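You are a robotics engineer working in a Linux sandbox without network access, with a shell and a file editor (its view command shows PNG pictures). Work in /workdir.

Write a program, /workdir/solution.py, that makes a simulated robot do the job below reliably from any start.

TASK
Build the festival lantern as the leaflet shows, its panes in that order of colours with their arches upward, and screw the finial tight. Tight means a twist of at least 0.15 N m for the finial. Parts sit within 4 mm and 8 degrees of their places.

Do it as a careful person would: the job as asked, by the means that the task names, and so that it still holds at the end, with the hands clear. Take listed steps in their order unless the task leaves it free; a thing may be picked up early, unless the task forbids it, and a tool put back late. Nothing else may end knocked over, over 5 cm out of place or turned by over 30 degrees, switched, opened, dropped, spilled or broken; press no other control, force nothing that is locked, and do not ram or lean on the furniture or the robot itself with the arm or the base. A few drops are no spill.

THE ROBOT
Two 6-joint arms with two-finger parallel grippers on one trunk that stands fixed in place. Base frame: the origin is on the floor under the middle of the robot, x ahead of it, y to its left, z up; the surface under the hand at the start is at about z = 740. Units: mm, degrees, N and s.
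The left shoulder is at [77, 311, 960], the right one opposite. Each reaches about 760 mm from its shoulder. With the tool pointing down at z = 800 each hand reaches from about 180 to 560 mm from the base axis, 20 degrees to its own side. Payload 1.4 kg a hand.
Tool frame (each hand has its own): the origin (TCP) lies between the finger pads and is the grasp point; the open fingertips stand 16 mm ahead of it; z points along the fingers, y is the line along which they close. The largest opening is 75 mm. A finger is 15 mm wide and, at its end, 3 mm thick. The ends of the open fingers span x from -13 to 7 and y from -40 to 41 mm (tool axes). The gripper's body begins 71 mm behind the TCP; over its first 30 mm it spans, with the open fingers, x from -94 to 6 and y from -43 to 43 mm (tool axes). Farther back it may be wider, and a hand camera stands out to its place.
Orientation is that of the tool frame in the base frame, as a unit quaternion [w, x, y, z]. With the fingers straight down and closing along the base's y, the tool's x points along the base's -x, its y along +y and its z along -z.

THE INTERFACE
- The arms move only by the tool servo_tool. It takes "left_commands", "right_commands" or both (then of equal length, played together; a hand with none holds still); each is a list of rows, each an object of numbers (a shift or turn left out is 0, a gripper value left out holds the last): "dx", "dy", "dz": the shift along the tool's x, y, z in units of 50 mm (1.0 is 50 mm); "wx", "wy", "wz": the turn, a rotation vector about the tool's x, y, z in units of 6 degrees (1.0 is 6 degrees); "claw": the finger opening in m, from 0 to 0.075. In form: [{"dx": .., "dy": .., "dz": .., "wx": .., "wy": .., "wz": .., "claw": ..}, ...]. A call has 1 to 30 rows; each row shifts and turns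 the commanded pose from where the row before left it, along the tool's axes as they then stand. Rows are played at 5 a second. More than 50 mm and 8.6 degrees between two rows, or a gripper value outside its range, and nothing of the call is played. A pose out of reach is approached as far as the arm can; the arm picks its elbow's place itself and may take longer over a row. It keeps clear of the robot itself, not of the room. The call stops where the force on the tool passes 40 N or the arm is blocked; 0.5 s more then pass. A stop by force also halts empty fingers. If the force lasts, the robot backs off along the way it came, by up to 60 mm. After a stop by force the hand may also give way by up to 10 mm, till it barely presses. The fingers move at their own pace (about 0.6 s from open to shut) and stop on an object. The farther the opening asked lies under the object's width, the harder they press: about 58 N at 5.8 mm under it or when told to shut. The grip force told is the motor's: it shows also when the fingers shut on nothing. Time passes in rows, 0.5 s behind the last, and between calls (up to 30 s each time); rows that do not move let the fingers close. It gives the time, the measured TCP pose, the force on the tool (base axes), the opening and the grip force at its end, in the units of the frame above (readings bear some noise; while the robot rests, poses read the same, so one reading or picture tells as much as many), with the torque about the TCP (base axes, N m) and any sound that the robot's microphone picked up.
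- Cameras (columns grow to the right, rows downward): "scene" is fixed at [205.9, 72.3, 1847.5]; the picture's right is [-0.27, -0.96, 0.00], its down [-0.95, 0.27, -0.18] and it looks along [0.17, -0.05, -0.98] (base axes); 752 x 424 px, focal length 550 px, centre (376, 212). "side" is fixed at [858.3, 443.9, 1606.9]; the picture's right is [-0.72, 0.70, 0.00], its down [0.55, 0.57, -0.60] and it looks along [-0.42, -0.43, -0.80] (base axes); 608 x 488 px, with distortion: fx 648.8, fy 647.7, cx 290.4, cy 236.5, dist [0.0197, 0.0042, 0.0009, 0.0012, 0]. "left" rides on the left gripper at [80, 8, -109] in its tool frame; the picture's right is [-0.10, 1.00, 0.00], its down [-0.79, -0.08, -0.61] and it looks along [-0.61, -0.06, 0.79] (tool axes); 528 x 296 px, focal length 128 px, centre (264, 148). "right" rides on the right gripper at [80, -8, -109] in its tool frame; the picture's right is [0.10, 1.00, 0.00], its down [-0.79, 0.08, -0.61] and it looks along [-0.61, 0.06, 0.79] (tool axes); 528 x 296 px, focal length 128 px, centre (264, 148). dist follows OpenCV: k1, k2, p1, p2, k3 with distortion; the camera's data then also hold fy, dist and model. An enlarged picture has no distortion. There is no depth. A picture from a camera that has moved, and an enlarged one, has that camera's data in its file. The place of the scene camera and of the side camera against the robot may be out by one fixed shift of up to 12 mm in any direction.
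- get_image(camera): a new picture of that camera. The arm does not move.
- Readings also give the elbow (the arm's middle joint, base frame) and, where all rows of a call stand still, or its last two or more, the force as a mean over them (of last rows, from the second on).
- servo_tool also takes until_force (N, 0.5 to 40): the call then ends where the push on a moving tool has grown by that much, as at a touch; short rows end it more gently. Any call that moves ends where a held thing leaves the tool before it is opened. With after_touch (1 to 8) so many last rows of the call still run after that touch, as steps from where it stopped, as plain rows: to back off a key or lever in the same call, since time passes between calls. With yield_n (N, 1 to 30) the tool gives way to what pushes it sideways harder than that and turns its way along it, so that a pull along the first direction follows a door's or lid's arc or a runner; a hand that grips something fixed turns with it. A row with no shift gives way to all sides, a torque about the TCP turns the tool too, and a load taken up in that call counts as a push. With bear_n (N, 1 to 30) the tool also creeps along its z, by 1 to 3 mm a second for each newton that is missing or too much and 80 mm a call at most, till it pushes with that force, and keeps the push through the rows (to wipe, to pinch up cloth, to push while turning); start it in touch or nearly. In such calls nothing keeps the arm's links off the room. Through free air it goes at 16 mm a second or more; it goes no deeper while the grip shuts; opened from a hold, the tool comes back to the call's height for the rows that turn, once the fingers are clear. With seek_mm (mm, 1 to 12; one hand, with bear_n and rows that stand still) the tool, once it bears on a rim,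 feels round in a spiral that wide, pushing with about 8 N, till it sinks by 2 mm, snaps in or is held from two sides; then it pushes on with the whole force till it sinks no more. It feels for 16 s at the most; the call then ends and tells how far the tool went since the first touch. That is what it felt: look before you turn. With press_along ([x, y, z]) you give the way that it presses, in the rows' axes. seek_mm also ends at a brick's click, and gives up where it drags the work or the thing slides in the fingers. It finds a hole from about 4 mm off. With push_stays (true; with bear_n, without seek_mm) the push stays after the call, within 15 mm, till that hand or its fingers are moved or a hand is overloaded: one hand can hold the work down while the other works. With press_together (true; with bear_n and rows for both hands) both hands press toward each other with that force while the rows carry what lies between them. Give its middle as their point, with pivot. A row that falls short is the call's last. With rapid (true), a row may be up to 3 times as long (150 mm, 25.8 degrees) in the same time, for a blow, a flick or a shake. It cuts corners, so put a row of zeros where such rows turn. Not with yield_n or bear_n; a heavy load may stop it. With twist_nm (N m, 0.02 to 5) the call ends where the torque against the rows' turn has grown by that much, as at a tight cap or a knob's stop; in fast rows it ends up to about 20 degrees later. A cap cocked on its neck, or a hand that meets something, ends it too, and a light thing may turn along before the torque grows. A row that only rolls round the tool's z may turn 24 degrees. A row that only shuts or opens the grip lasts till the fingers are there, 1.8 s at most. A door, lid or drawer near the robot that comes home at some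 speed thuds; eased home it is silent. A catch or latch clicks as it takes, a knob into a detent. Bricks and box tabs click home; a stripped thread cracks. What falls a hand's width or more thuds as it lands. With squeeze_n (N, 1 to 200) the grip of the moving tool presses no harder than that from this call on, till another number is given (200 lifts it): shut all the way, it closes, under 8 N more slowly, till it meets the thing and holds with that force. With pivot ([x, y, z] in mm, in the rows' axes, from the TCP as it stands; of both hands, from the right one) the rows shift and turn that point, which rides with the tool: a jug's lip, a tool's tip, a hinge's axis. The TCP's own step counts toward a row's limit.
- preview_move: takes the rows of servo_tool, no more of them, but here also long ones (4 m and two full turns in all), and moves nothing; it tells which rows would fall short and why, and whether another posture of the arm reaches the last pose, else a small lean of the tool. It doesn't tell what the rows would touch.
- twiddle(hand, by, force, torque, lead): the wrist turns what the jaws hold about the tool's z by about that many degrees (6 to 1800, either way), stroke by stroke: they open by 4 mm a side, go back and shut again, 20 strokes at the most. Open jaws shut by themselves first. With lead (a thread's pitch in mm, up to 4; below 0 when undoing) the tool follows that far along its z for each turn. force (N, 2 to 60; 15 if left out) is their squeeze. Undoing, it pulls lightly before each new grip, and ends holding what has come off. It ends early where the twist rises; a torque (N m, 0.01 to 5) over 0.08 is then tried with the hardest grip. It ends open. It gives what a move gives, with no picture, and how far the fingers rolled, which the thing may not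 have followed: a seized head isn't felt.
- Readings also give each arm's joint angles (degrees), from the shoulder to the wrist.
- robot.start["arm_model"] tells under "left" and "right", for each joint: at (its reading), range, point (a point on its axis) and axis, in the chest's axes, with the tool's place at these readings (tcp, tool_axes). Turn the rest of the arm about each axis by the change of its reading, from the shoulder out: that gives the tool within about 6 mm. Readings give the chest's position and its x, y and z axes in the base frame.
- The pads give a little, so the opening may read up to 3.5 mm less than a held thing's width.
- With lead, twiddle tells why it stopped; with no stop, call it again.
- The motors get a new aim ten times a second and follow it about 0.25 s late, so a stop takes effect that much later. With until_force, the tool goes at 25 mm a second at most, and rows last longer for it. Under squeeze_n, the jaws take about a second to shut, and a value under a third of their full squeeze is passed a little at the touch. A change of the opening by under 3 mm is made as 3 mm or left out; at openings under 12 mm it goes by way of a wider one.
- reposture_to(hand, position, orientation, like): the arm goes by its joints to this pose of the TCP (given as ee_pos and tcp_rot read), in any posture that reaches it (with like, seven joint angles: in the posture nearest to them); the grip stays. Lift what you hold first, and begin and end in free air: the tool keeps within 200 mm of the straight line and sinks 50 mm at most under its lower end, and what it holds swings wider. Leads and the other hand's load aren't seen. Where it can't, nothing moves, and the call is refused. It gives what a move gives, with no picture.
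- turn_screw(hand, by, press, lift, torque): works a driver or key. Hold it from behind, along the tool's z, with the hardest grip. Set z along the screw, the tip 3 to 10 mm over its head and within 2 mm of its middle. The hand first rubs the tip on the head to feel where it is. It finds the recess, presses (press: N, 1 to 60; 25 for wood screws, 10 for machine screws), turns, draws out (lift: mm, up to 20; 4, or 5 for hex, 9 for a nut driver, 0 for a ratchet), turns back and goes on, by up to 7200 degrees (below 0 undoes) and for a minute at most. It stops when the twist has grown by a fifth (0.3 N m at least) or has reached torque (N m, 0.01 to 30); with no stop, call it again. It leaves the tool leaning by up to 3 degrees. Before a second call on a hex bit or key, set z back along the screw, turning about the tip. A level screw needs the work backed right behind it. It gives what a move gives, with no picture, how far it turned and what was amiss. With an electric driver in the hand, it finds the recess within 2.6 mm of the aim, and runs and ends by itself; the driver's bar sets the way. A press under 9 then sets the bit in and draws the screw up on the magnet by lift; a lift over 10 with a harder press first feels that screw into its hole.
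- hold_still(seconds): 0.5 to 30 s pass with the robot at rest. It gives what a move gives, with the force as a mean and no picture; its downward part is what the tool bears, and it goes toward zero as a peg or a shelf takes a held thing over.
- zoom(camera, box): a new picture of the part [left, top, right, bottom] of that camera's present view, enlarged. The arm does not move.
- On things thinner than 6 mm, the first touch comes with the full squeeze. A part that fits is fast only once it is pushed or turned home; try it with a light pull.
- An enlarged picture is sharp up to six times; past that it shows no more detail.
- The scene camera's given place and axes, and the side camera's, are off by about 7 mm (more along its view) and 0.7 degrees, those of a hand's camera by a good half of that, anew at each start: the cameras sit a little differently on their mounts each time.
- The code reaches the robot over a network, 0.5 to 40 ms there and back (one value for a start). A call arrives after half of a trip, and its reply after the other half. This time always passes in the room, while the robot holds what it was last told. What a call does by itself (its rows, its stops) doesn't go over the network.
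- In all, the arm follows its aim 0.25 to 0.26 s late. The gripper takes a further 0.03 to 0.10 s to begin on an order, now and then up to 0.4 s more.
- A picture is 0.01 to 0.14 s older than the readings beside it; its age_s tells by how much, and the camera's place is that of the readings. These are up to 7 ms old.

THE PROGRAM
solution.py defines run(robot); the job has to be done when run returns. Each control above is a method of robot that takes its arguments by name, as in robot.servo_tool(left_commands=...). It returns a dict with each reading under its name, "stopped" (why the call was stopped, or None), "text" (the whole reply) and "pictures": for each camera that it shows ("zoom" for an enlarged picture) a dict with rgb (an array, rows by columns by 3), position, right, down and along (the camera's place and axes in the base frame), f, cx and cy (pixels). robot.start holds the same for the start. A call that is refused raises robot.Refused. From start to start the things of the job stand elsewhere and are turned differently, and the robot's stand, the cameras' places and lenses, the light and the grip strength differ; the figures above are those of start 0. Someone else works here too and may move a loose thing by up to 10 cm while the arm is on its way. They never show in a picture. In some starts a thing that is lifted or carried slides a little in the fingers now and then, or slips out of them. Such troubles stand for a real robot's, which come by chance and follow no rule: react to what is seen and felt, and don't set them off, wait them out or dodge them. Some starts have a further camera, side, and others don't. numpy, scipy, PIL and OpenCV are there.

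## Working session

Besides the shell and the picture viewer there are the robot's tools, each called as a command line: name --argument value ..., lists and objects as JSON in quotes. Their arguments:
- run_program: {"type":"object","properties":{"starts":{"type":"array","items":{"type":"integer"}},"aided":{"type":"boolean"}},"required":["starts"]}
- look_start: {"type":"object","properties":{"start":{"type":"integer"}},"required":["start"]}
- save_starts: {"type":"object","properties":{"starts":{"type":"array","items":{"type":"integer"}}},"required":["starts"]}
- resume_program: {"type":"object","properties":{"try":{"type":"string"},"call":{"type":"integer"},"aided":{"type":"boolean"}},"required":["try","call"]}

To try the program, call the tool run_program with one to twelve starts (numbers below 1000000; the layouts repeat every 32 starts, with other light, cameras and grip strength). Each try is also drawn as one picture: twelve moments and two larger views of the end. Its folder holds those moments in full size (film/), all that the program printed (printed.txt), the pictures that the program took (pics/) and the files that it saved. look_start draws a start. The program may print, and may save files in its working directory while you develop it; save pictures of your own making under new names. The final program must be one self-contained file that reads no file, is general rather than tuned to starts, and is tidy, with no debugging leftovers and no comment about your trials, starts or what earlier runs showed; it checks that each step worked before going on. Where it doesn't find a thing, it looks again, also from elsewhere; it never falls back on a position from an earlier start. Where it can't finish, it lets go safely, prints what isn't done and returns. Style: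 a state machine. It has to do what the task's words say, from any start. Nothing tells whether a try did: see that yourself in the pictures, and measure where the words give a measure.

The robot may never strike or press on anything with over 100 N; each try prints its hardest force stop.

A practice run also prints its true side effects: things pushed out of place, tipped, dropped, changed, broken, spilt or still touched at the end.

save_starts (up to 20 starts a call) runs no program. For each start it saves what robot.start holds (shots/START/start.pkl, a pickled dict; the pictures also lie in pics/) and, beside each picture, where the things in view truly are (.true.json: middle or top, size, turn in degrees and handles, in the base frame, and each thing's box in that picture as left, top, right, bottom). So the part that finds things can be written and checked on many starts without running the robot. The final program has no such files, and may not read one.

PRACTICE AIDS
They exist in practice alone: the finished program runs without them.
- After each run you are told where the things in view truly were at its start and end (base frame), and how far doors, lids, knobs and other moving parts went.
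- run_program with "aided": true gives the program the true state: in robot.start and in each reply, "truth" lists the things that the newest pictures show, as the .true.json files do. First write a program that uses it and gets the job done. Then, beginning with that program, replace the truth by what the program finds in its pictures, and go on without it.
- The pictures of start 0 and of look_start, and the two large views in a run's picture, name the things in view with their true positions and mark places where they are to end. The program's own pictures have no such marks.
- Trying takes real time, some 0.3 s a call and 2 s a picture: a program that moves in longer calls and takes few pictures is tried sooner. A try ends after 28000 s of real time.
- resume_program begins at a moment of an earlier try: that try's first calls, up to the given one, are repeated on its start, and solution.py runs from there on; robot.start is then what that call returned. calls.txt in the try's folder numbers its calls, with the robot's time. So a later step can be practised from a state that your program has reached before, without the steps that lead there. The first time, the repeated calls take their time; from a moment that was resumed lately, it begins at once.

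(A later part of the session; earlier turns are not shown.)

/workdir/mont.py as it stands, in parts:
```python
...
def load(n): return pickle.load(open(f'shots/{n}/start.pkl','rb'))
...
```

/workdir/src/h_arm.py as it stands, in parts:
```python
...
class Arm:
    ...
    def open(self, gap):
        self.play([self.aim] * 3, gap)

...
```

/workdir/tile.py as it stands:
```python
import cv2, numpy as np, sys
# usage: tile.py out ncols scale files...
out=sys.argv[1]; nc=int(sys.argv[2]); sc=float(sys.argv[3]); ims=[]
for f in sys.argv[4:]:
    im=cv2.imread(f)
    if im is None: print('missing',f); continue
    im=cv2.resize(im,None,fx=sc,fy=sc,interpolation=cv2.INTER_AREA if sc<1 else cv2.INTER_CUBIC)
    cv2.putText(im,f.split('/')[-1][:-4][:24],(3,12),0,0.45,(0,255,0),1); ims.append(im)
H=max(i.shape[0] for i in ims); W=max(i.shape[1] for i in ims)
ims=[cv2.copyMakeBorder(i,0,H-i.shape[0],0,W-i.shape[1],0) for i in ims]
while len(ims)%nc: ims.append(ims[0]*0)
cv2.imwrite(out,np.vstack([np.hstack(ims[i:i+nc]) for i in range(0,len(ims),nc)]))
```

View /workdir/v/ej.png

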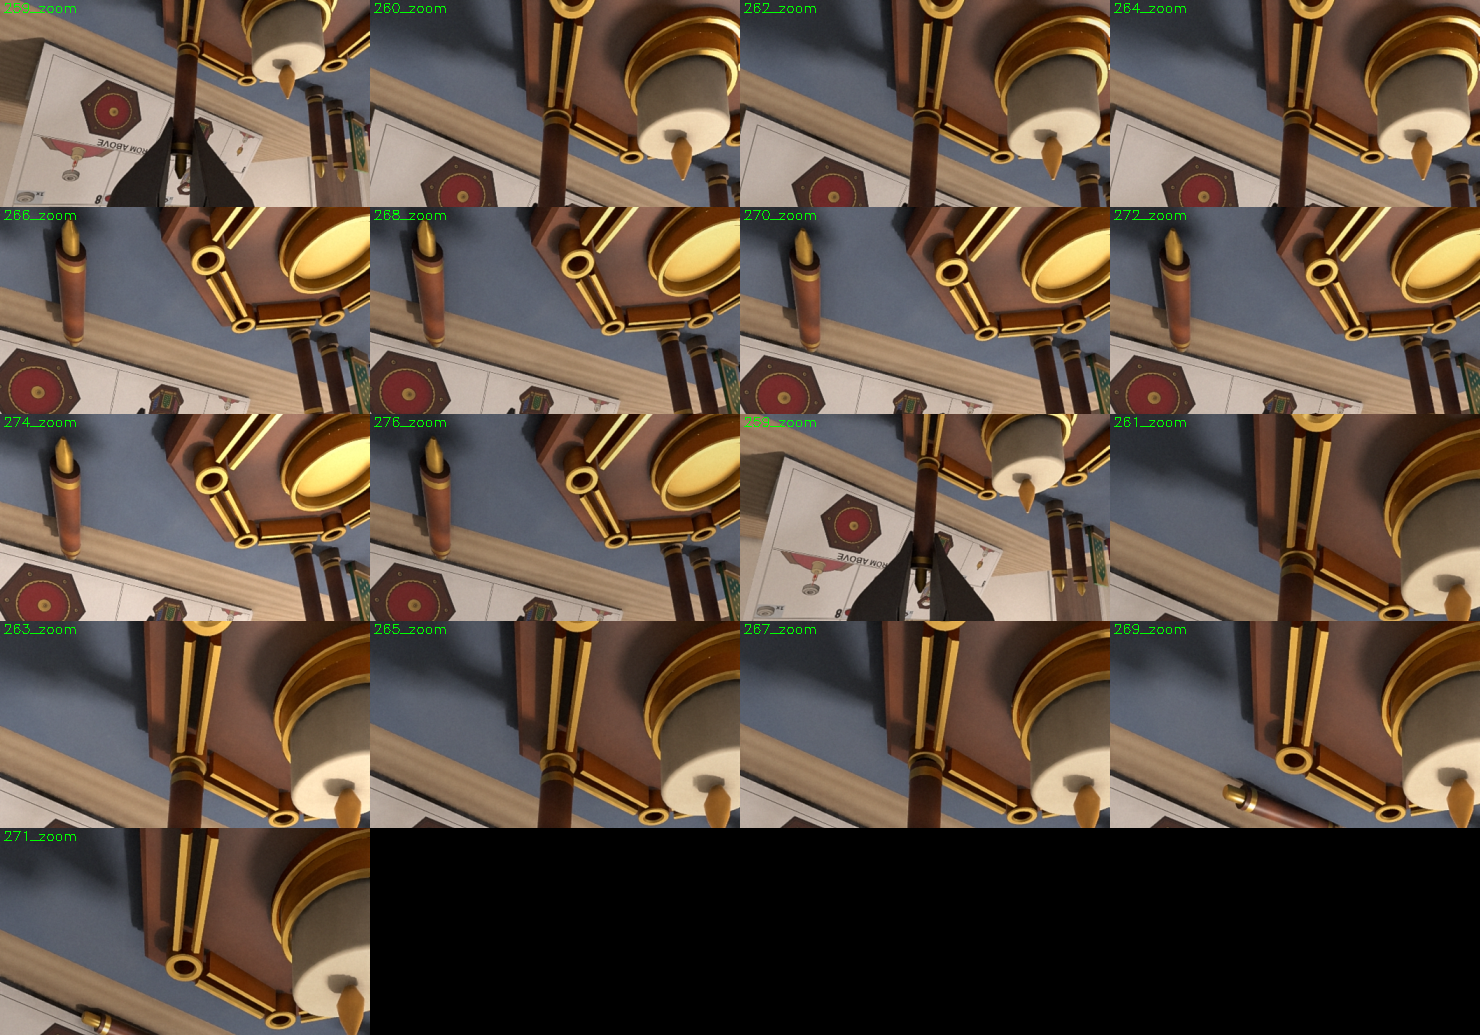

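```bash
cd /workdir; cat runs/009_start0/calls.txt | tail -22 | cut -c1-200; cat > /tmp/y.py <<'E'
import pickle,sys,numpy as np
for f in ['013_start1','013_start2','013_start4','013_start6','013_start7']:
    O=pickle.load(open(f'runs/{f}/obs.pkl','rb')); print('==',f); last={}
    for o in O:
        t=o['truth']; t=t['things'] if isinstance(t,dict) else t
        for x in t:
            if 'pillar' not in x['name']: continue
            k=x['name']; v=(tuple(x['centre']),x.get('yaw',x.get('turn')),x['tilt'])
            if k in last and (np.abs(np.subtract(v[0],last[k][0])).max()>.5 or v[1:]!=last[k][1:]) and (o['gap']>20 or v[0][2]<821): print(o['n'],k,v,'gap',o['gap'])
            last[k]=v
print(t[0])
E
python3 /tmp/y.py
```

```text
226 205.9 s servo_tool
227 206.7 s servo_tool
228 207.4 s servo_tool
229 207.4 s get_image
230 207.4 s zoom
231 207.4 s zoom
232 208.3 s servo_tool
233 208.3 s zoom
234 209.2 s servo_tool
235 209.2 s zoom
236 210.7 s servo_tool
237 210.7 s zoom
238 211.8 s servo_tool
239 211.8 s zoom
240 213.5 s servo_tool
241 213.5 s zoom
242 214.8 s servo_tool
243 214.8 s zoom
244 215.7 s servo_tool
245 215.7 s zoom
246 216.8 s servo_tool
247 216.8 s zoom
== 013_start1
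1 lantern pillar ((440.0, 165.0, 802.0), -90.0, 0) gap 50.0
1 lantern pillar ((515.0, 165.0, 802.0), -90.0, 0) gap 50.0
1 lantern pillar ((365.0, 220.0, 802.0), -90.0, 0) gap 50.0
1 lantern pillar ((440.0, 220.0, 802.0), -90.0, 0) gap 50.0
1 lantern pillar ((515.0, 220.0, 802.0), -90.0, 0) gap 50.0
2 lantern pillar ((365.0, 165.0, 802.0), -90.0, 0) gap 50.0
2 lantern pillar ((440.0, 165.0, 802.0), -90.0, 0) gap 50.0
2 lantern pillar ((515.0, 165.0, 802.0), -90.0, 0) gap 50.0
2 lantern pillar ((365.0, 220.0, 802.0), -90.0, 0) gap 50.0
2 lantern pillar ((440.0, 220.0, 802.0), -90.0, 0) gap 50.0
2 lantern pillar ((515.0, 220.0, 802.0), -90.0, 0) gap 50.0
3 lantern pillar ((365.0, 165.0, 802.0), -90.0, 0) gap 50.0
3 lantern pillar ((440.0, 165.0, 802.0), -90.0, 0) gap 50.0
3 lantern pillar ((515.0, 165.0, 802.0), -90.0, 0) gap 50.0
3 lantern pillar ((365.0, 220.0, 802.0), -90.0, 0) gap 50.0
3 lantern pillar ((440.0, 220.0, 802.0), -90.0, 0) gap 50.0
3 lantern pillar ((515.0, 220.0, 802.0), -90.0, 0) gap 50.0
4 lantern pillar ((365.0, 165.0, 802.0), -90.0, 0) gap 50.0
4 lantern pillar ((440.0, 165.0, 802.0), -90.0, 0) gap 50.0
4 lantern pillar ((515.0, 165.0, 802.0), -90.0, 0) gap 50.0
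4 lantern pillar ((365.0, 220.0, 802.0), -90.0, 0) gap 50.0
4 lantern pillar ((440.0, 220.0, 802.0), -90.0, 0) gap 50.0
4 lantern pillar ((515.0, 220.0, 802.0), -90.0, 0) gap 50.0
5 lantern pillar ((365.0, 165.0, 802.0), -90.0, 0) gap 30.0
5 lantern pillar ((440.0, 165.0, 802.0), -90.0, 0) gap 30.0
5 lantern pillar ((515.0, 165.0, 802.0), -90.0, 0) gap 30.0
5 lantern pillar ((365.0, 220.0, 802.0), -90.0, 0) gap 30.0
5 lantern pillar ((440.0, 220.0, 802.0), -90.0, 0) gap 30.0
5 lantern pillar ((515.0, 220.0, 802.0), -90.0, 0) gap 30.0
6 lantern pillar ((365.0, 165.0, 802.0), -90.0, 0) gap 30.0
6 lantern pillar ((440.0, 165.0, 802.0), -90.0, 0) gap 30.0
6 lantern pillar ((515.0, 165.0, 802.0), -90.0, 0) gap 30.0
6 lantern pillar ((365.0, 220.0, 802.0), -90.0, 0) gap 30.0
6 lantern pillar ((440.0, 220.0, 802.0), -90.0, 0) gap 30.0
6 lantern pillar ((515.0, 220.0, 802.0), -90.0, 0) gap 30.0
7 lantern pillar ((365.0, 165.0, 802.0), -90.0, 0) gap 30.0
7 lantern pillar ((440.0, 165.0, 802.0), -90.0, 0) gap 30.0
7 lantern pillar ((515.0, 165.0, 802.0), -90.0, 0) gap 30.0
7 lantern pillar ((365.0, 220.0, 802.0), -90.0, 0) gap 30.0
7 lantern pillar ((440.0, 220.0, 802.0), -90.0, 0) gap 30.0
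7 lantern pillar ((515.0, 220.0, 802.0), -90.0, 0) gap 30.0
8 lantern pillar ((364.0, 164.0, 803.0), -92.0, 1) gap 14.0
8 lantern pillar ((440.0, 165.0, 802.0), -90.0, 0) gap 14.0
8 lantern pillar ((515.0, 165.0, 802.0), -90.0, 0) gap 14.0
8 lantern pillar ((365.0, 220.0, 802.0), -90.0, 0) gap 14.0
8 lantern pillar ((440.0, 220.0, 802.0), -90.0, 0) gap 14.0
8 lantern pillar ((515.0, 220.0, 802.0), -90.0, 0) gap 14.0
9 lantern pillar ((440.0, 165.0, 802.0), -90.0, 0) gap 14.0
9 lantern pillar ((515.0, 165.0, 802.0), -90.0, 0) gap 14.0
9 lantern pillar ((365.0, 220.0, 802.0), -90.0, 0) gap 14.0
9 lantern pillar ((440.0, 220.0, 802.0), -90.0, 0) gap 14.0
9 lantern pillar ((515.0, 220.0, 802.0), -90.0, 0) gap 14.0
10 lantern pillar ((440.0, 165.0, 802.0), -90.0, 0) gap 14.0
10 lantern pillar ((515.0, 165.0, 802.0), -90.0, 0) gap 14.0
10 lantern pillar ((365.0, 220.0, 802.0), -90.0, 0) gap 14.0
10 lantern pillar ((440.0, 220.0, 802.0), -90.0, 0) gap 14.0
10 lantern pillar ((515.0, 220.0, 802.0), -90.0, 0) gap 14.0
11 lantern pillar ((368.0, 165.0, 817.0), -93.0, 0) gap 14.0
11 lantern pillar ((440.0, 165.0, 802.0), -90.0, 0) gap 14.0
11 lantern pillar ((515.0, 165.0, 802.0), -90.0, 0) gap 14.0
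11 lantern pillar ((365.0, 220.0, 802.0), -90.0, 0) gap 14.0
11 lantern pillar ((440.0, 220.0, 802.0), -90.0, 0) gap 14.0
11 lantern pillar ((515.0, 220.0, 802.0), -90.0, 0) gap 14.0
12 lantern pillar ((368.0, 165.0, 814.0), -93.0, 0) gap 14.0
12 lantern pillar ((440.0, 165.0, 802.0), -90.0, 0) gap 14.0
12 lantern pillar ((515.0, 165.0, 802.0), -90.0, 0) gap 14.0
12 lantern pillar ((365.0, 220.0, 802.0), -90.0, 0) gap 14.0
12 lantern pillar ((440.0, 220.0, 802.0), -90.0, 0) gap 14.0
12 lantern pillar ((515.0, 220.0, 802.0), -90.0, 0) gap 14.0
13 lantern pillar ((355.0, 169.0, 805.0), -72.0, 13) gap 30.0
13 lantern pillar ((440.0, 165.0, 802.0), -90.0, 0) gap 30.0
13 lantern pillar ((515.0, 165.0, 802.0), -90.0, 0) gap 30.0
13 lantern pillar ((365.0, 220.0, 802.0), -90.0, 0) gap 30.0
13 lantern pillar ((440.0, 220.0, 802.0), -90.0, 0) gap 30.0
13 lantern pillar ((515.0, 220.0, 802.0), -90.0, 0) gap 30.0
14 lantern pillar ((355.0, 169.0, 805.0), -72.0, 13) gap 30.0
14 lantern pillar ((440.0, 165.0, 802.0), -90.0, 0) gap 30.0
14 lantern pillar ((515.0, 165.0, 802.0), -90.0, 0) gap 30.0
14 lantern pillar ((365.0, 220.0, 802.0), -90.0, 0) gap 30.0
14 lantern pillar ((440.0, 220.0, 802.0), -90.0, 0) gap 30.0
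14 lantern pillar ((515.0, 220.0, 802.0), -90.0, 0) gap 30.0
15 lantern pillar ((355.0, 169.0, 805.0), -72.0, 13) gap 30.0
15 lantern pillar ((440.0, 165.0, 802.0), -90.0, 0) gap 30.0
15 lantern pillar ((515.0, 165.0, 802.0), -90.0, 0) gap 30.0
15 lantern pillar ((365.0, 220.0, 802.0), -90.0, 0) gap 30.0
15 lantern pillar ((440.0, 220.0, 802.0), -90.0, 0) gap 30.0
15 lantern pillar ((515.0, 220.0, 802.0), -90.0, 0) gap 30.0
16 lantern pillar ((355.0, 169.0, 805.0), -72.0, 13) gap 30.0
16 lantern pillar ((440.0, 165.0, 802.0), -90.0, 0) gap 30.0
16 lantern pillar ((515.0, 165.0, 802.0), -90.0, 0) gap 30.0
16 lantern pillar ((365.0, 220.0, 802.0), -90.0, 0) gap 30.0
16 lantern pillar ((440.0, 220.0, 802.0), -90.0, 0) gap 30.0
16 lantern pillar ((515.0, 220.0, 802.0), -90.0, 0) gap 30.0
17 lantern pillar ((355.0, 169.0, 805.0), -72.0, 13) gap 30.0
17 lantern pillar ((440.0, 165.0, 802.0), -90.0, 0) gap 30.0
17 lantern pillar ((515.0, 165.0, 802.0), -90.0, 0) gap 30.0
17 lantern pillar ((365.0, 220.0, 802.0), -90.0, 0) gap 30.0
17 lantern pillar ((440.0, 220.0, 802.0), -90.0, 0) gap 30.0
17 lantern pillar ((515.0, 220.0, 802.0), -90.0, 0) gap 30.0
18 lantern pillar ((355.0, 169.0, 805.0), -72.0, 13) gap 14.0
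18 lantern pillar ((440.0, 165.0, 802.0), -90.0, 0) gap 14.0
18 lantern pillar ((515.0, 165.0, 802.0), -90.0, 0) gap 14.0
18 lantern pillar ((365.0, 219.0, 803.0), -90.0, 1) gap 14.0
18 lantern pillar ((440.0, 220.0, 802.0), -90.0, 0) gap 14.0
18 lantern pillar ((515.0, 220.0, 802.0), -90.0, 0) gap 14.0
19 lantern pillar ((355.0, 169.0, 805.0), -72.0, 13) gap 14.0
19 lantern pillar ((440.0, 165.0, 802.0), -90.0, 0) gap 14.0
19 lantern pillar ((515.0, 165.0, 802.0), -90.0, 0) gap 14.0
19 lantern pillar ((440.0, 220.0, 802.0), -90.0, 0) gap 14.0
19 lantern pillar ((515.0, 220.0, 802.0), -90.0, 0) gap 14.0
20 lantern pillar ((355.0, 169.0, 805.0), -72.0, 13) gap 14.0
20 lantern pillar ((440.0, 165.0, 802.0), -90.0, 0) gap 14.0
20 lantern pillar ((515.0, 165.0, 802.0), -90.0, 0) gap 14.0
20 lantern pillar ((440.0, 220.0, 802.0), -90.0, 0) gap 14.0
20 lantern pillar ((515.0, 220.0, 802.0), -90.0, 0) gap 14.0
21 lantern pillar ((355.0, 169.0, 805.0), -72.0, 13) gap 14.0
21 lantern pillar ((440.0, 165.0, 802.0), -90.0, 0) gap 14.0
21 lantern pillar ((515.0, 165.0, 802.0), -90.0, 0) gap 14.0
21 lantern pillar ((440.0, 220.0, 802.0), -90.0, 0) gap 14.0
21 lantern pillar ((515.0, 220.0, 802.0), -90.0, 0) gap 14.0
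22 lantern pillar ((355.0, 169.0, 805.0), -72.0, 13) gap 14.0
22 lantern pillar ((440.0, 165.0, 802.0), -90.0, 0) gap 14.0
22 lantern pillar ((515.0, 165.0, 802.0), -90.0, 0) gap 14.0
22 lantern pillar ((467.0, -46.0, 818.0), -120.0, 2) gap 14.0
22 lantern pillar ((440.0, 220.0, 802.0), -90.0, 0) gap 14.0
22 lantern pillar ((515.0, 220.0, 802.0), -90.0, 0) gap 14.0
23 lantern pillar ((355.0, 169.0, 805.0), -72.0, 13) gap 30.8
23 lantern pillar ((440.0, 165.0, 802.0), -90.0, 0) gap 30.8
23 lantern pillar ((515.0, 165.0, 802.0), -90.0, 0) gap 30.8
23 lantern pillar ((462.0, -46.0, 818.0), -116.0, 0) gap 30.8
23 lantern pillar ((440.0, 220.0, 802.0), -90.0, 0) gap 30.8
23 lantern pillar ((515.0, 220.0, 802.0), -90.0, 0) gap 30.8
24 lantern pillar ((355.0, 169.0, 805.0), -72.0, 13) gap 30.8
24 lantern pillar ((440.0, 165.0, 802.0), -90.0, 0) gap 30.8
24 lantern pillar ((515.0, 165.0, 802.0), -90.0, 0) gap 30.8
24 lantern pillar ((462.0, -46.0, 818.0), -116.0, 0) gap 30.8
24 lantern pillar ((440.0, 220.0, 802.0), -90.0, 0) gap 30.8
24 lantern pillar ((515.0, 220.0, 802.0), -90.0, 0) gap 30.8
25 lantern pillar ((355.0, 169.0, 805.0), -72.0, 13) gap 30.8
25 lantern pillar ((440.0, 165.0, 802.0), -90.0, 0) gap 30.8
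25 lantern pillar ((515.0, 165.0, 802.0), -90.0, 0) gap 30.8
25 lantern pillar ((462.0, -46.0, 818.0), -116.0, 0) gap 30.8
25 lantern pillar ((440.0, 220.0, 802.0), -90.0, 0) gap 30.8
25 lantern pillar ((515.0, 220.0, 802.0), -90.0, 0) gap 30.8
26 lantern pillar ((355.0, 169.0, 805.0), -72.0, 13) gap 30.8
26 lantern pillar ((440.0, 165.0, 802.0), -90.0, 0) gap 30.8
26 lantern pillar ((515.0, 165.0, 802.0), -90.0, 0) gap 30.8
26 lantern pillar ((462.0, -46.0, 818.0), -116.0, 0) gap 30.8
26 lantern pillar ((440.0, 220.0, 802.0), -90.0, 0) gap 30.8
26 lantern pillar ((515.0, 220.0, 802.0), -90.0, 0) gap 30.8
27 lantern pillar ((355.0, 169.0, 805.0), -72.0, 13) gap 30.8
27 lantern pillar ((440.0, 165.0, 802.0), -90.0, 0) gap 30.8
27 lantern pillar ((515.0, 165.0, 802.0), -90.0, 0) gap 30.8
27 lantern pillar ((462.0, -46.0, 818.0), -116.0, 0) gap 30.8
27 lantern pillar ((440.0, 220.0, 802.0), -90.0, 0) gap 30.8
27 lantern pillar ((515.0, 220.0, 802.0), -90.0, 0) gap 30.8
28 lantern pillar ((355.0, 169.0, 805.0), -73.0, 13) gap 14.0
28 lantern pillar ((440.0, 164.0, 802.0), -89.0, 1) gap 14.0
28 lantern pillar ((515.0, 165.0, 802.0), -90.0, 0) gap 14.0
28 lantern pillar ((462.0, -46.0, 818.0), -116.0, 0) gap 14.0
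28 lantern pillar ((440.0, 220.0, 802.0), -90.0, 0) gap 14.0
28 lantern pillar ((515.0, 220.0, 802.0), -90.0, 0) gap 14.0
29 lantern pillar ((355.0, 169.0, 805.0), -73.0, 13) gap 13.6
29 lantern pillar ((515.0, 165.0, 802.0), -90.0, 0) gap 13.6
29 lantern pillar ((462.0, -46.0, 818.0), -116.0, 0) gap 13.6
29 lantern pillar ((440.0, 220.0, 802.0), -90.0, 0) gap 13.6
29 lantern pillar ((515.0, 220.0, 802.0), -90.0, 0) gap 13.6
30 lantern pillar ((355.0, 169.0, 805.0), -73.0, 13) gap 14.0
30 lantern pillar ((515.0, 165.0, 802.0), -90.0, 0) gap 14.0
30 lantern pillar ((462.0, -46.0, 818.0), -116.0, 0) gap 14.0
30 lantern pillar ((440.0, 220.0, 802.0), -90.0, 0) gap 14.0
30 lantern pillar ((515.0, 220.0, 802.0), -90.0, 0) gap 14.0
31 lantern pillar ((355.0, 169.0, 805.0), -73.0, 13) gap 14.0
31 lantern pillar ((515.0, 165.0, 802.0), -90.0, 0) gap 14.0
31 lantern pillar ((462.0, -46.0, 818.0), -116.0, 0) gap 14.0
31 lantern pillar ((440.0, 220.0, 802.0), -90.0, 0) gap 14.0
31 lantern pillar ((515.0, 220.0, 802.0), -90.0, 0) gap 14.0
32 lantern pillar ((355.0, 169.0, 805.0), -73.0, 13) gap 14.0
32 lantern pillar ((515.0, 165.0, 802.0), -90.0, 0) gap 14.0
32 lantern pillar ((462.0, -46.0, 818.0), -116.0, 0) gap 14.0
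32 lantern pillar ((440.0, 220.0, 802.0), -90.0, 0) gap 14.0
32 lantern pillar ((515.0, 220.0, 802.0), -90.0, 0) gap 14.0
33 lantern pillar ((355.0, 169.0, 805.0), -73.0, 13) gap 14.0
33 lantern pillar ((515.0, 165.0, 802.0), -90.0, 0) gap 14.0
33 lantern pillar ((462.0, -46.0, 818.0), -116.0, 0) gap 14.0
33 lantern pillar ((440.0, 220.0, 802.0), -90.0, 0) gap 14.0
33 lantern pillar ((515.0, 220.0, 802.0), -90.0, 0) gap 14.0
34 lantern pillar ((355.0, 169.0, 805.0), -73.0, 13) gap 13.6
34 lantern pillar ((522.0, 52.0, 818.0), -120.0, 1) gap 13.6
34 lantern pillar ((515.0, 165.0, 802.0), -90.0, 0) gap 13.6
34 lantern pillar ((462.0, -46.0, 818.0), -116.0, 0) gap 13.6
34 lantern pillar ((440.0, 220.0, 802.0), -90.0, 0) gap 13.6
34 lantern pillar ((515.0, 220.0, 802.0), -90.0, 0) gap 13.6
35 lantern pillar ((355.0, 169.0, 805.0), -73.0, 13) gap 30.8
35 lantern pillar ((611.0, 47.0, 752.0), 54.0, 97) gap 30.8
35 lantern pillar ((515.0, 165.0, 802.0), -90.0, 0) gap 30.8
35 lantern pillar ((432.0, 10.0, 778.0), -159.0, 83) gap 30.8
35 lantern pillar ((440.0, 220.0, 802.0), -90.0, 0) gap 30.8
35 lantern pillar ((515.0, 220.0, 802.0), -90.0, 0) gap 30.8
36 lantern pillar ((355.0, 169.0, 805.0), -73.0, 13) gap 30.8
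36 lantern pillar ((611.0, 47.0, 752.0), 54.0, 97) gap 30.8
36 lantern pillar ((515.0, 165.0, 802.0), -90.0, 0) gap 30.8
36 lantern pillar ((432.0, 10.0, 778.0), -159.0, 83) gap 30.8
36 lantern pillar ((440.0, 220.0, 802.0), -90.0, 0) gap 30.8
36 lantern pillar ((515.0, 220.0, 802.0), -90.0, 0) gap 30.8
== 013_start2
1 lantern pillar ((440.0, 65.0, 802.0), -90.0, 0) gap 50.1
1 lantern pillar ((515.0, 65.0, 802.0), -90.0, 0) gap 50.1
1 lantern pillar ((365.0, 120.0, 802.0), -90.0, 0) gap 50.1
1 lantern pillar ((440.0, 120.0, 802.0), -90.0, 0) gap 50.1
1 lantern pillar ((515.0, 120.0, 802.0), -90.0, 0) gap 50.1
2 lantern pillar ((365.0, 65.0, 802.0), -90.0, 0) gap 50.1
2 lantern pillar ((440.0, 65.0, 802.0), -90.0, 0) gap 50.1
2 lantern pillar ((515.0, 65.0, 802.0), -90.0, 0) gap 50.1
2 lantern pillar ((365.0, 120.0, 802.0), -90.0, 0) gap 50.1
2 lantern pillar ((440.0, 120.0, 802.0), -90.0, 0) gap 50.1
2 lantern pillar ((515.0, 120.0, 802.0), -90.0, 0) gap 50.1
3 lantern pillar ((365.0, 65.0, 802.0), -90.0, 0) gap 50.1
3 lantern pillar ((440.0, 65.0, 802.0), -90.0, 0) gap 50.1
3 lantern pillar ((515.0, 65.0, 802.0), -90.0, 0) gap 50.1
3 lantern pillar ((365.0, 120.0, 802.0), -90.0, 0) gap 50.1
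3 lantern pillar ((440.0, 120.0, 802.0), -90.0, 0) gap 50.1
3 lantern pillar ((515.0, 120.0, 802.0), -90.0, 0) gap 50.1
4 lantern pillar ((365.0, 65.0, 802.0), -90.0, 0) gap 50.1
4 lantern pillar ((440.0, 65.0, 802.0), -90.0, 0) gap 50.1
4 lantern pillar ((515.0, 65.0, 802.0), -90.0, 0) gap 50.1
4 lantern pillar ((365.0, 120.0, 802.0), -90.0, 0) gap 50.1
4 lantern pillar ((440.0, 120.0, 802.0), -90.0, 0) gap 50.1
4 lantern pillar ((515.0, 120.0, 802.0), -90.0, 0) gap 50.1
5 lantern pillar ((365.0, 65.0, 802.0), -90.0, 0) gap 30.0
5 lantern pillar ((440.0, 65.0, 802.0), -90.0, 0) gap 30.0
5 lantern pillar ((515.0, 65.0, 802.0), -90.0, 0) gap 30.0
5 lantern pillar ((365.0, 120.0, 802.0), -90.0, 0) gap 30.0
5 lantern pillar ((440.0, 120.0, 802.0), -90.0, 0) gap 30.0
5 lantern pillar ((515.0, 120.0, 802.0), -90.0, 0) gap 30.0
6 lantern pillar ((365.0, 65.0, 802.0), -90.0, 0) gap 30.0
6 lantern pillar ((440.0, 65.0, 802.0), -90.0, 0) gap 30.0
6 lantern pillar ((515.0, 65.0, 802.0), -90.0, 0) gap 30.0
6 lantern pillar ((365.0, 120.0, 802.0), -90.0, 0) gap 30.0
6 lantern pillar ((440.0, 120.0, 802.0), -90.0, 0) gap 30.0
6 lantern pillar ((515.0, 120.0, 802.0), -90.0, 0) gap 30.0
< truncated lines 265-670 >
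...pillar ((490.0, 220.0, 802.0), -90.0, 0) gap 50.0
4 lantern pillar ((565.0, 220.0, 802.0), -90.0, 0) gap 50.0
5 lantern pillar ((415.0, 165.0, 802.0), -90.0, 0) gap 30.0
5 lantern pillar ((490.0, 165.0, 802.0), -90.0, 0) gap 30.0
5 lantern pillar ((565.0, 165.0, 802.0), -90.0, 0) gap 30.0
5 lantern pillar ((415.0, 220.0, 802.0), -90.0, 0) gap 30.0
5 lantern pillar ((490.0, 220.0, 802.0), -90.0, 0) gap 30.0
5 lantern pillar ((565.0, 220.0, 802.0), -90.0, 0) gap 30.0
6 lantern pillar ((415.0, 165.0, 802.0), -90.0, 0) gap 30.0
6 lantern pillar ((490.0, 165.0, 802.0), -90.0, 0) gap 30.0
6 lantern pillar ((565.0, 165.0, 802.0), -90.0, 0) gap 30.0
6 lantern pillar ((415.0, 220.0, 802.0), -90.0, 0) gap 30.0
6 lantern pillar ((490.0, 220.0, 802.0), -90.0, 0) gap 30.0
6 lantern pillar ((565.0, 220.0, 802.0), -90.0, 0) gap 30.0
7 lantern pillar ((415.0, 165.0, 802.0), -90.0, 0) gap 30.0
7 lantern pillar ((490.0, 165.0, 802.0), -90.0, 0) gap 30.0
7 lantern pillar ((565.0, 165.0, 802.0), -90.0, 0) gap 30.0
7 lantern pillar ((415.0, 220.0, 802.0), -90.0, 0) gap 30.0
7 lantern pillar ((490.0, 220.0, 802.0), -90.0, 0) gap 30.0
7 lantern pillar ((565.0, 220.0, 802.0), -90.0, 0) gap 30.0
8 lantern pillar ((415.0, 165.0, 802.0), -90.0, 0) gap 13.9
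8 lantern pillar ((490.0, 165.0, 802.0), -90.0, 0) gap 13.9
8 lantern pillar ((565.0, 165.0, 802.0), -90.0, 0) gap 13.9
8 lantern pillar ((415.0, 220.0, 802.0), -90.0, 0) gap 13.9
8 lantern pillar ((490.0, 220.0, 802.0), -90.0, 0) gap 13.9
8 lantern pillar ((565.0, 220.0, 802.0), -90.0, 0) gap 13.9
9 lantern pillar ((490.0, 165.0, 802.0), -90.0, 0) gap 13.9
9 lantern pillar ((565.0, 165.0, 802.0), -90.0, 0) gap 13.9
9 lantern pillar ((415.0, 220.0, 802.0), -90.0, 0) gap 13.9
9 lantern pillar ((490.0, 220.0, 802.0), -90.0, 0) gap 13.9
9 lantern pillar ((565.0, 220.0, 802.0), -90.0, 0) gap 13.9
10 lantern pillar ((490.0, 165.0, 802.0), -90.0, 0) gap 13.9
10 lantern pillar ((565.0, 165.0, 802.0), -90.0, 0) gap 13.9
10 lantern pillar ((415.0, 220.0, 802.0), -90.0, 0) gap 13.9
10 lantern pillar ((490.0, 220.0, 802.0), -90.0, 0) gap 13.9
10 lantern pillar ((565.0, 220.0, 802.0), -90.0, 0) gap 13.9
11 lantern pillar ((490.0, 165.0, 802.0), -90.0, 0) gap 13.9
11 lantern pillar ((565.0, 165.0, 802.0), -90.0, 0) gap 13.9
11 lantern pillar ((415.0, 220.0, 802.0), -90.0, 0) gap 13.9
11 lantern pillar ((490.0, 220.0, 802.0), -90.0, 0) gap 13.9
11 lantern pillar ((565.0, 220.0, 802.0), -90.0, 0) gap 13.9
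12 lantern pillar ((490.0, 165.0, 802.0), -90.0, 0) gap 13.9
12 lantern pillar ((565.0, 165.0, 802.0), -90.0, 0) gap 13.9
12 lantern pillar ((415.0, 220.0, 802.0), -90.0, 0) gap 13.9
12 lantern pillar ((490.0, 220.0, 802.0), -90.0, 0) gap 13.9
12 lantern pillar ((565.0, 220.0, 802.0), -90.0, 0) gap 13.9
13 lantern pillar ((490.0, 165.0, 802.0), -90.0, 0) gap 13.9
13 lantern pillar ((565.0, 165.0, 802.0), -90.0, 0) gap 13.9
13 lantern pillar ((415.0, 220.0, 802.0), -90.0, 0) gap 13.9
13 lantern pillar ((490.0, 220.0, 802.0), -90.0, 0) gap 13.9
13 lantern pillar ((565.0, 220.0, 802.0), -90.0, 0) gap 13.9
14 lantern pillar ((490.0, 165.0, 802.0), -90.0, 0) gap 13.9
14 lantern pillar ((565.0, 165.0, 802.0), -90.0, 0) gap 13.9
14 lantern pillar ((415.0, 220.0, 802.0), -90.0, 0) gap 13.9
14 lantern pillar ((490.0, 220.0, 802.0), -90.0, 0) gap 13.9
14 lantern pillar ((565.0, 220.0, 802.0), -90.0, 0) gap 13.9
15 lantern pillar ((515.0, 86.0, 819.0), -120.0, 0) gap 13.9
15 lantern pillar ((490.0, 165.0, 802.0), -90.0, 0) gap 13.9
15 lantern pillar ((565.0, 165.0, 802.0), -90.0, 0) gap 13.9
15 lantern pillar ((415.0, 220.0, 802.0), -90.0, 0) gap 13.9
15 lantern pillar ((490.0, 220.0, 802.0), -90.0, 0) gap 13.9
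15 lantern pillar ((565.0, 220.0, 802.0), -90.0, 0) gap 13.9
16 lantern pillar ((515.0, 86.0, 818.0), -120.0, 0) gap 29.8
16 lantern pillar ((490.0, 165.0, 802.0), -90.0, 0) gap 29.8
16 lantern pillar ((565.0, 165.0, 802.0), -90.0, 0) gap 29.8
16 lantern pillar ((415.0, 220.0, 802.0), -90.0, 0) gap 29.8
16 lantern pillar ((490.0, 220.0, 802.0), -90.0, 0) gap 29.8
16 lantern pillar ((565.0, 220.0, 802.0), -90.0, 0) gap 29.8
17 lantern pillar ((515.0, 86.0, 818.0), -120.0, 0) gap 29.8
17 lantern pillar ((490.0, 165.0, 802.0), -90.0, 0) gap 29.8
17 lantern pillar ((565.0, 165.0, 802.0), -90.0, 0) gap 29.8
17 lantern pillar ((415.0, 220.0, 802.0), -90.0, 0) gap 29.8
17 lantern pillar ((490.0, 220.0, 802.0), -90.0, 0) gap 29.8
17 lantern pillar ((565.0, 220.0, 802.0), -90.0, 0) gap 29.8
18 lantern pillar ((515.0, 86.0, 818.0), -120.0, 0) gap 29.8
18 lantern pillar ((490.0, 165.0, 802.0), -90.0, 0) gap 29.8
18 lantern pillar ((565.0, 165.0, 802.0), -90.0, 0) gap 29.8
18 lantern pillar ((415.0, 220.0, 802.0), -90.0, 0) gap 29.8
18 lantern pillar ((490.0, 220.0, 802.0), -90.0, 0) gap 29.8
18 lantern pillar ((565.0, 220.0, 802.0), -90.0, 0) gap 29.8
19 lantern pillar ((515.0, 86.0, 818.0), -120.0, 0) gap 29.8
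19 lantern pillar ((490.0, 165.0, 802.0), -90.0, 0) gap 29.8
19 lantern pillar ((565.0, 165.0, 802.0), -90.0, 0) gap 29.8
19 lantern pillar ((415.0, 220.0, 802.0), -90.0, 0) gap 29.8
19 lantern pillar ((490.0, 220.0, 802.0), -90.0, 0) gap 29.8
19 lantern pillar ((565.0, 220.0, 802.0), -90.0, 0) gap 29.8
20 lantern pillar ((515.0, 86.0, 818.0), -120.0, 0) gap 29.8
20 lantern pillar ((490.0, 165.0, 802.0), -90.0, 0) gap 29.8
20 lantern pillar ((565.0, 165.0, 802.0), -90.0, 0) gap 29.8
20 lantern pillar ((415.0, 220.0, 802.0), -90.0, 0) gap 29.8
20 lantern pillar ((490.0, 220.0, 802.0), -90.0, 0) gap 29.8
20 lantern pillar ((565.0, 220.0, 802.0), -90.0, 0) gap 29.8
21 lantern pillar ((515.0, 86.0, 818.0), -120.0, 0) gap 13.9
21 lantern pillar ((490.0, 165.0, 802.0), -90.0, 0) gap 13.9
21 lantern pillar ((565.0, 165.0, 802.0), -90.0, 0) gap 13.9
21 lantern pillar ((415.0, 220.0, 802.0), -90.0, 0) gap 13.9
21 lantern pillar ((490.0, 220.0, 802.0), -90.0, 0) gap 13.9
21 lantern pillar ((565.0, 220.0, 802.0), -90.0, 0) gap 13.9
22 lantern pillar ((515.0, 86.0, 818.0), -120.0, 0) gap 13.9
22 lantern pillar ((490.0, 165.0, 802.0), -90.0, 0) gap 13.9
22 lantern pillar ((565.0, 165.0, 802.0), -90.0, 0) gap 13.9
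22 lantern pillar ((490.0, 220.0, 802.0), -90.0, 0) gap 13.9
22 lantern pillar ((565.0, 220.0, 802.0), -90.0, 0) gap 13.9
23 lantern pillar ((515.0, 86.0, 818.0), -120.0, 0) gap 13.9
23 lantern pillar ((490.0, 165.0, 802.0), -90.0, 0) gap 13.9
23 lantern pillar ((565.0, 165.0, 802.0), -90.0, 0) gap 13.9
23 lantern pillar ((490.0, 220.0, 802.0), -90.0, 0) gap 13.9
23 lantern pillar ((565.0, 220.0, 802.0), -90.0, 0) gap 13.9
24 lantern pillar ((515.0, 86.0, 818.0), -120.0, 0) gap 13.9
24 lantern pillar ((490.0, 165.0, 802.0), -90.0, 0) gap 13.9
24 lantern pillar ((565.0, 165.0, 802.0), -90.0, 0) gap 13.9
24 lantern pillar ((490.0, 220.0, 802.0), -90.0, 0) gap 13.9
24 lantern pillar ((565.0, 220.0, 802.0), -90.0, 0) gap 13.9
25 lantern pillar ((515.0, 86.0, 818.0), -120.0, 0) gap 13.9
25 lantern pillar ((490.0, 165.0, 802.0), -90.0, 0) gap 13.9
25 lantern pillar ((565.0, 165.0, 802.0), -90.0, 0) gap 13.9
25 lantern pillar ((490.0, 220.0, 802.0), -90.0, 0) gap 13.9
25 lantern pillar ((565.0, 220.0, 802.0), -90.0, 0) gap 13.9
26 lantern pillar ((515.0, 86.0, 818.0), -120.0, 0) gap 13.9
26 lantern pillar ((490.0, 165.0, 802.0), -90.0, 0) gap 13.9
26 lantern pillar ((565.0, 165.0, 802.0), -90.0, 0) gap 13.9
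26 lantern pillar ((458.0, -13.0, 818.0), -130.0, 1) gap 13.9
26 lantern pillar ((490.0, 220.0, 802.0), -90.0, 0) gap 13.9
26 lantern pillar ((565.0, 220.0, 802.0), -90.0, 0) gap 13.9
27 lantern pillar ((515.0, 86.0, 818.0), -120.0, 0) gap 30.9
27 lantern pillar ((490.0, 165.0, 802.0), -90.0, 0) gap 30.9
27 lantern pillar ((565.0, 165.0, 802.0), -90.0, 0) gap 30.9
27 lantern pillar ((458.0, -13.0, 818.0), -130.0, 0) gap 30.9
27 lantern pillar ((490.0, 220.0, 802.0), -90.0, 0) gap 30.9
27 lantern pillar ((565.0, 220.0, 802.0), -90.0, 0) gap 30.9
28 lantern pillar ((515.0, 86.0, 818.0), -120.0, 0) gap 30.9
28 lantern pillar ((490.0, 165.0, 802.0), -90.0, 0) gap 30.9
28 lantern pillar ((565.0, 165.0, 802.0), -90.0, 0) gap 30.9
28 lantern pillar ((458.0, -13.0, 818.0), -130.0, 0) gap 30.9
28 lantern pillar ((490.0, 220.0, 802.0), -90.0, 0) gap 30.9
28 lantern pillar ((565.0, 220.0, 802.0), -90.0, 0) gap 30.9
29 lantern pillar ((515.0, 86.0, 818.0), -120.0, 0) gap 30.9
29 lantern pillar ((490.0, 165.0, 802.0), -90.0, 0) gap 30.9
29 lantern pillar ((565.0, 165.0, 802.0), -90.0, 0) gap 30.9
29 lantern pillar ((458.0, -13.0, 818.0), -130.0, 0) gap 30.9
29 lantern pillar ((490.0, 220.0, 802.0), -90.0, 0) gap 30.9
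29 lantern pillar ((565.0, 220.0, 802.0), -90.0, 0) gap 30.9
30 lantern pillar ((515.0, 86.0, 818.0), -120.0, 0) gap 30.9
30 lantern pillar ((490.0, 165.0, 802.0), -90.0, 0) gap 30.9
30 lantern pillar ((565.0, 165.0, 802.0), -90.0, 0) gap 30.9
30 lantern pillar ((458.0, -13.0, 818.0), -130.0, 0) gap 30.9
30 lantern pillar ((490.0, 220.0, 802.0), -90.0, 0) gap 30.9
30 lantern pillar ((565.0, 220.0, 802.0), -90.0, 0) gap 30.9
31 lantern pillar ((515.0, 86.0, 818.0), -120.0, 0) gap 30.9
31 lantern pillar ((490.0, 165.0, 802.0), -90.0, 0) gap 30.9
31 lantern pillar ((565.0, 165.0, 802.0), -90.0, 0) gap 30.9
31 lantern pillar ((458.0, -13.0, 818.0), -130.0, 0) gap 30.9
31 lantern pillar ((490.0, 220.0, 802.0), -90.0, 0) gap 30.9
31 lantern pillar ((565.0, 220.0, 802.0), -90.0, 0) gap 30.9
32 lantern pillar ((515.0, 86.0, 818.0), -120.0, 0) gap 13.9
32 lantern pillar ((490.0, 165.0, 802.0), -90.0, 0) gap 13.9
32 lantern pillar ((565.0, 165.0, 802.0), -90.0, 0) gap 13.9
32 lantern pillar ((458.0, -13.0, 818.0), -130.0, 0) gap 13.9
32 lantern pillar ((490.0, 220.0, 802.0), -90.0, 0) gap 13.9
32 lantern pillar ((565.0, 220.0, 802.0), -90.0, 0) gap 13.9
33 lantern pillar ((515.0, 86.0, 818.0), -120.0, 0) gap 13.9
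33 lantern pillar ((565.0, 165.0, 802.0), -90.0, 0) gap 13.9
33 lantern pillar ((458.0, -13.0, 818.0), -130.0, 0) gap 13.9
33 lantern pillar ((490.0, 220.0, 802.0), -90.0, 0) gap 13.9
33 lantern pillar ((565.0, 220.0, 802.0), -90.0, 0) gap 13.9
34 lantern pillar ((515.0, 86.0, 818.0), -120.0, 0) gap 13.9
34 lantern pillar ((565.0, 165.0, 802.0), -90.0, 0) gap 13.9
34 lantern pillar ((458.0, -13.0, 818.0), -130.0, 0) gap 13.9
34 lantern pillar ((490.0, 220.0, 802.0), -90.0, 0) gap 13.9
34 lantern pillar ((565.0, 220.0, 802.0), -90.0, 0) gap 13.9
35 lantern pillar ((515.0, 86.0, 818.0), -120.0, 0) gap 13.9
35 lantern pillar ((565.0, 165.0, 802.0), -90.0, 0) gap 13.9
35 lantern pillar ((458.0, -13.0, 818.0), -130.0, 0) gap 13.9
35 lantern pillar ((490.0, 220.0, 802.0), -90.0, 0) gap 13.9
35 lantern pillar ((565.0, 220.0, 802.0), -90.0, 0) gap 13.9
36 lantern pillar ((515.0, 86.0, 818.0), -120.0, 0) gap 13.9
36 lantern pillar ((565.0, 165.0, 802.0), -90.0, 0) gap 13.9
36 lantern pillar ((458.0, -13.0, 818.0), -130.0, 0) gap 13.9
36 lantern pillar ((490.0, 220.0, 802.0), -90.0, 0) gap 13.9
36 lantern pillar ((565.0, 220.0, 802.0), -90.0, 0) gap 13.9
37 lantern pillar ((515.0, 86.0, 818.0), -120.0, 0) gap 13.9
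37 lantern pillar ((565.0, 165.0, 802.0), -90.0, 0) gap 13.9
37 lantern pillar ((458.0, -13.0, 818.0), -130.0, 0) gap 13.9
37 lantern pillar ((490.0, 220.0, 802.0), -90.0, 0) gap 13.9
37 lantern pillar ((565.0, 220.0, 802.0), -90.0, 0) gap 13.9
38 lantern pillar ((515.0, 86.0, 818.0), -120.0, 0) gap 13.9
38 lantern pillar ((458.0, 53.0, 818.0), -120.0, 0) gap 13.9
38 lantern pillar ((565.0, 165.0, 802.0), -90.0, 0) gap 13.9
38 lantern pillar ((458.0, -13.0, 818.0), -130.0, 0) gap 13.9
38 lantern pillar ((490.0, 220.0, 802.0), -90.0, 0) gap 13.9
38 lantern pillar ((565.0, 220.0, 802.0), -90.0, 0) gap 13.9
39 lantern pillar ((515.0, 86.0, 818.0), -120.0, 0) gap 29.8
39 lantern pillar ((458.0, 53.0, 818.0), -120.0, 0) gap 29.8
39 lantern pillar ((565.0, 165.0, 802.0), -90.0, 0) gap 29.8
39 lantern pillar ((458.0, -13.0, 818.0), -130.0, 0) gap 29.8
39 lantern pillar ((490.0, 220.0, 802.0), -90.0, 0) gap 29.8
39 lantern pillar ((565.0, 220.0, 802.0), -90.0, 0) gap 29.8
40 lantern pillar ((515.0, 86.0, 818.0), -120.0, 0) gap 29.8
40 lantern pillar ((458.0, 53.0, 818.0), -120.0, 0) gap 29.8
40 lantern pillar ((565.0, 165.0, 802.0), -90.0, 0) gap 29.8
40 lantern pillar ((458.0, -13.0, 818.0), -130.0, 0) gap 29.8
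40 lantern pillar ((490.0, 220.0, 802.0), -90.0, 0) gap 29.8
40 lantern pillar ((565.0, 220.0, 802.0), -90.0, 0) gap 29.8
== 013_start7
1 lantern pillar ((490.0, 65.0, 802.0), -90.0, 0) gap 49.9
1 lantern pillar ((565.0, 65.0, 802.0), -90.0, 0) gap 49.9
1 lantern pillar ((415.0, 120.0, 802.0), -90.0, 0) gap 49.9
1 lantern pillar ((490.0, 120.0, 802.0), -90.0, 0) gap 49.9
1 lantern pillar ((565.0, 120.0, 802.0), -90.0, 0) gap 49.9
2 lantern pillar ((415.0, 65.0, 802.0), -90.0, 0) gap 49.9
2 lantern pillar ((490.0, 65.0, 802.0), -90.0, 0) gap 49.9
2 lantern pillar ((565.0, 65.0, 802.0), -90.0, 0) gap 49.9
2 lantern pillar ((415.0, 120.0, 802.0), -90.0, 0) gap 49.9
2 lantern pillar ((490.0, 120.0, 802.0), -90.0, 0) gap 49.9
2 lantern pillar ((565.0, 120.0, 802.0), -90.0, 0) gap 49.9
3 lantern pillar ((415.0, 65.0, 802.0), -90.0, 0) gap 49.9
3 lantern pillar ((490.0, 65.0, 802.0), -90.0, 0) gap 49.9
3 lantern pillar ((565.0, 65.0, 802.0), -90.0, 0) gap 49.9
3 lantern pillar ((415.0, 120.0, 802.0), -90.0, 0) gap 49.9
3 lantern pillar ((490.0, 120.0, 802.0), -90.0, 0) gap 49.9
3 lantern pillar ((565.0, 120.0, 802.0), -90.0, 0) gap 49.9
4 lantern pillar ((415.0, 65.0, 802.0), -90.0, 0) gap 49.9
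4 lantern pillar ((490.0, 65.0, 802.0), -90.0, 0) gap 49.9
4 lantern pillar ((565.0, 65.0, 802.0), -90.0, 0) gap 49.9
4 lantern pillar ((415.0, 120.0, 802.0), -90.0, 0) gap 49.9
4 lantern pillar ((490.0, 120.0, 802.0), -90.0, 0) gap 49.9
4 lantern pillar ((565.0, 120.0, 802.0), -90.0, 0) gap 49.9
5 lantern pillar ((415.0, 65.0, 802.0), -90.0, 0) gap 30.0
5 lantern pillar ((490.0, 65.0, 802.0), -90.0, 0) gap 30.0
5 lantern pillar ((565.0, 65.0, 802.0), -90.0, 0) gap 30.0
5 lantern pillar ((415.0, 120.0, 802.0), -90.0, 0) gap 30.0
5 lantern pillar ((490.0, 120.0, 802.0), -90.0, 0) gap 30.0
5 lantern pillar ((565.0, 120.0, 802.0), -90.0, 0) gap 30.0
6 lantern pillar ((415.0, 65.0, 802.0), -90.0, 0) gap 30.0
6 lantern pillar ((490.0, 65.0, 802.0), -90.0, 0) gap 30.0
6 lantern pillar ((565.0, 65.0, 802.0), -90.0, 0) gap 30.0
6 lantern pillar ((415.0, 120.0, 802.0), -90.0, 0) gap 30.0
6 lantern pillar ((490.0, 120.0, 802.0), -90.0, 0) gap 30.0
6 lantern pillar ((565.0, 120.0, 802.0), -90.0, 0) gap 30.0
7 lantern pillar ((415.0, 65.0, 802.0), -90.0, 0) gap 30.0
7 lantern pillar ((490.0, 65.0, 802.0), -90.0, 0) gap 30.0
7 lantern pillar ((565.0, 65.0, 802.0), -90.0, 0) gap 30.0
7 lantern pillar ((415.0, 120.0, 802.0), -90.0, 0) gap 30.0
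7 lantern pillar ((490.0, 120.0, 802.0), -90.0, 0) gap 30.0
7 lantern pillar ((565.0, 120.0, 802.0), -90.0, 0) gap 30.0
{'name': 'lantern pillar', 'centre': [415.0, 65.0, 802.0], 'size': [15.0, 15.0, 106.0], 'yaw': -90.0, 'tilt': 0, 'foot_top_z': [749.0, 855.0]}
```

```bash
cd /workdir; sed -n '/STATE fetch/,$p' runs/013_start7/log.txt | tail -n +8 | sed 's/  */ /g' | cut -c1-150 | head -24; ls runs/013_start7 | tr '\n' ' '
```

```text
[ 19 27.2] obs4 r tcp [-124.67 -110.06 168.39] d [-0.88 -2.26 2.3 -0.05 0.1 0.14] sup 925/0.89 0.4s
[ 20 31.1] play r n13 claw 30.4 tcp [-109.2 132.44 149.22] err [ 0.49 -1.94 0.06] 0.73 F [-0.7 -0.7 0.9] M [ 0. -0.03 0.03] gap 30.0
[ 22 31.1] obs5 r tcp [-105.88 132.75 150.76] d [-2.82 -2.32 0.34 0.49 0.15 -0.58] sup 910/0.87 0.5s
[ 22 31.1] pillar [-100.02 145.07 -0.23] ax[-0.19 -0.32] | est-true [-0.19 -0.22 -0.23] tilt 0 moved [-0.02 0.07 -0.23 0.32 -0.19 -0. ] sup 82/0.97
[ 23 33.9] play r n8 claw None tcp [-109.26 134.2 109.2 ] err [0.63 0.37 0.3 ] 0.14 F [-0.1 -0.3 -0.1] M [-0.04 -0.01 0.03] gap 30.0
[ 25 33.9] obs6 r tcp [-108.7 134.4 109.76] d [-0.75 -0.3 -0.09 -0. 0.01 -0.08] sup 967/0.86 0.4s
[ 25 33.9] pillar [-100.04 145.04 -0.16] ax[-0.21 -0.38] | est-true [-0.23 -0.31 -0.16] tilt 0 moved [-0.02 -0.03 0.08 0.06 -0.02 0. ] sup 106/0.91
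[ 26 36.1] play r n6 claw None tcp [-103.18 141.75 78.32] err [-0.33 -0.46 -0.62] 0.36 F [-0.8 -0.5 0.4] M [ 0.02 -0.05 0.03] gap 30.0
[ 27 37.0] play r n2 claw None tcp [-102.31 142.85 79.04] err [0.54 0.65 0.1 ] 0.07 F [ 0.2 -0.1 -0.7] M [ 0.02 -0.01 -0.01] gap 30.0
[ 28 37.9] play r n2 claw None tcp [-102.81 143.05 78.84] err [ 0.04 0.84 -0.11] 0.07 F [-0.1 0.8 0.1] M [-0.01 -0.01 -0.02] gap 30.0
[ 29 38.9] play r n2 claw None tcp [-102.29 142.45 79.04] err [0.55 0.25 0.09] 0.11 F [0.9 0.5 1. ] M [ 0.02 -0.02 -0.03] gap 30.0
[ 31 38.9] obs7 r tcp [-101.33 141.5 78.85] d [ 0.2 -1.34 0.07 0.14 0.05 0.11] sup 846/0.84 0.4s
[ 31 38.9] pillar [-99.99 145.16 -0.06] ax[-0.29 -0.51] | est-true [-0.26 -0.31 -0.06] tilt 0 moved [ 0.05 0.12 0.1 0.13 -0.08 -0. ] sup 104/0.78
[ 32 40.3] play r n2 claw None tcp [-103.01 141.09 78.12] err [-0.13 -1.06 -0.89] 0.34 F [-0.7 1.1 -0.4] M [-0.03 -0.04 -0.03] gap 30.0
[ 33 41.2] play r n2 claw None tcp [-103.45 141.55 78.28] err [-0.54 -0.56 -0.8 ] 0.29 F [-0.5 -0.1 -0.6] M [ 0. -0.03 -0.01] gap 30.0
[ 34 42.1] play r n2 claw None tcp [-102.13 143.58 80.71] err [0.79 1.45 1.63] 0.36 F [-0.5 -0.2 -0.7] M [-0.01 -0.01 0.04] gap 30.0
[ 35 43.1] play r n2 claw None tcp [-102.88 142.49 79.66] err [0.02 0.34 0.62] 0.10 F [ 0.5 0.5 -0.2] M [0.02 0.04 0.02] gap 30.0
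[ 36 44.0] play r n2 claw None tcp [-103.33 141.09 77.72] err [-0.43 -1.06 -1.3 ] 0.36 F [-0.1 0.2 -0.2] M [-0.01 0.02 0.02] gap 30.0
[ 37 46.7] play r n6 claw 0 {'squeeze_n': 30.0} tcp [-102.85 141.49 78.33] err [0.48 0.41 0.61] 0.11 F [ 0. -0.4 -0.3] M [-0.03 -0.01 0.01] gap 0.0
[ 37 46.7] Traceback (most recent call last):
 File "solution.py", line 1664, in run
 try: globals().get('experiment', Job.run)(job)
 ~~~~~~~~~~~~~~~~~~~~~~~~~~~~~~~~~~~~^^^^^
 File "solution.py", line 1685, in experiment
calls.txt film film.png log.txt o001.jpg o002.jpg o003.jpg o004.jpg o005.jpg o006.jpg o007.jpg obs.pkl pics printed.txt solution.py 
```

```bash
cd /workdir; ls runs/013_start7/film; python3 tile.py v/a.png 2 1.0 runs/013_start7/o007.jpg runs/013_start7/o006.jpg | tail -1
```

```text
00_0s.png
01_0s.png
02_7s.png
03_7s.png
04_7s.png
05_20s.png
06_27s.png
07_34s.png
08_39s.png
09_39s.png
10_44s.png
11_47s.png
```

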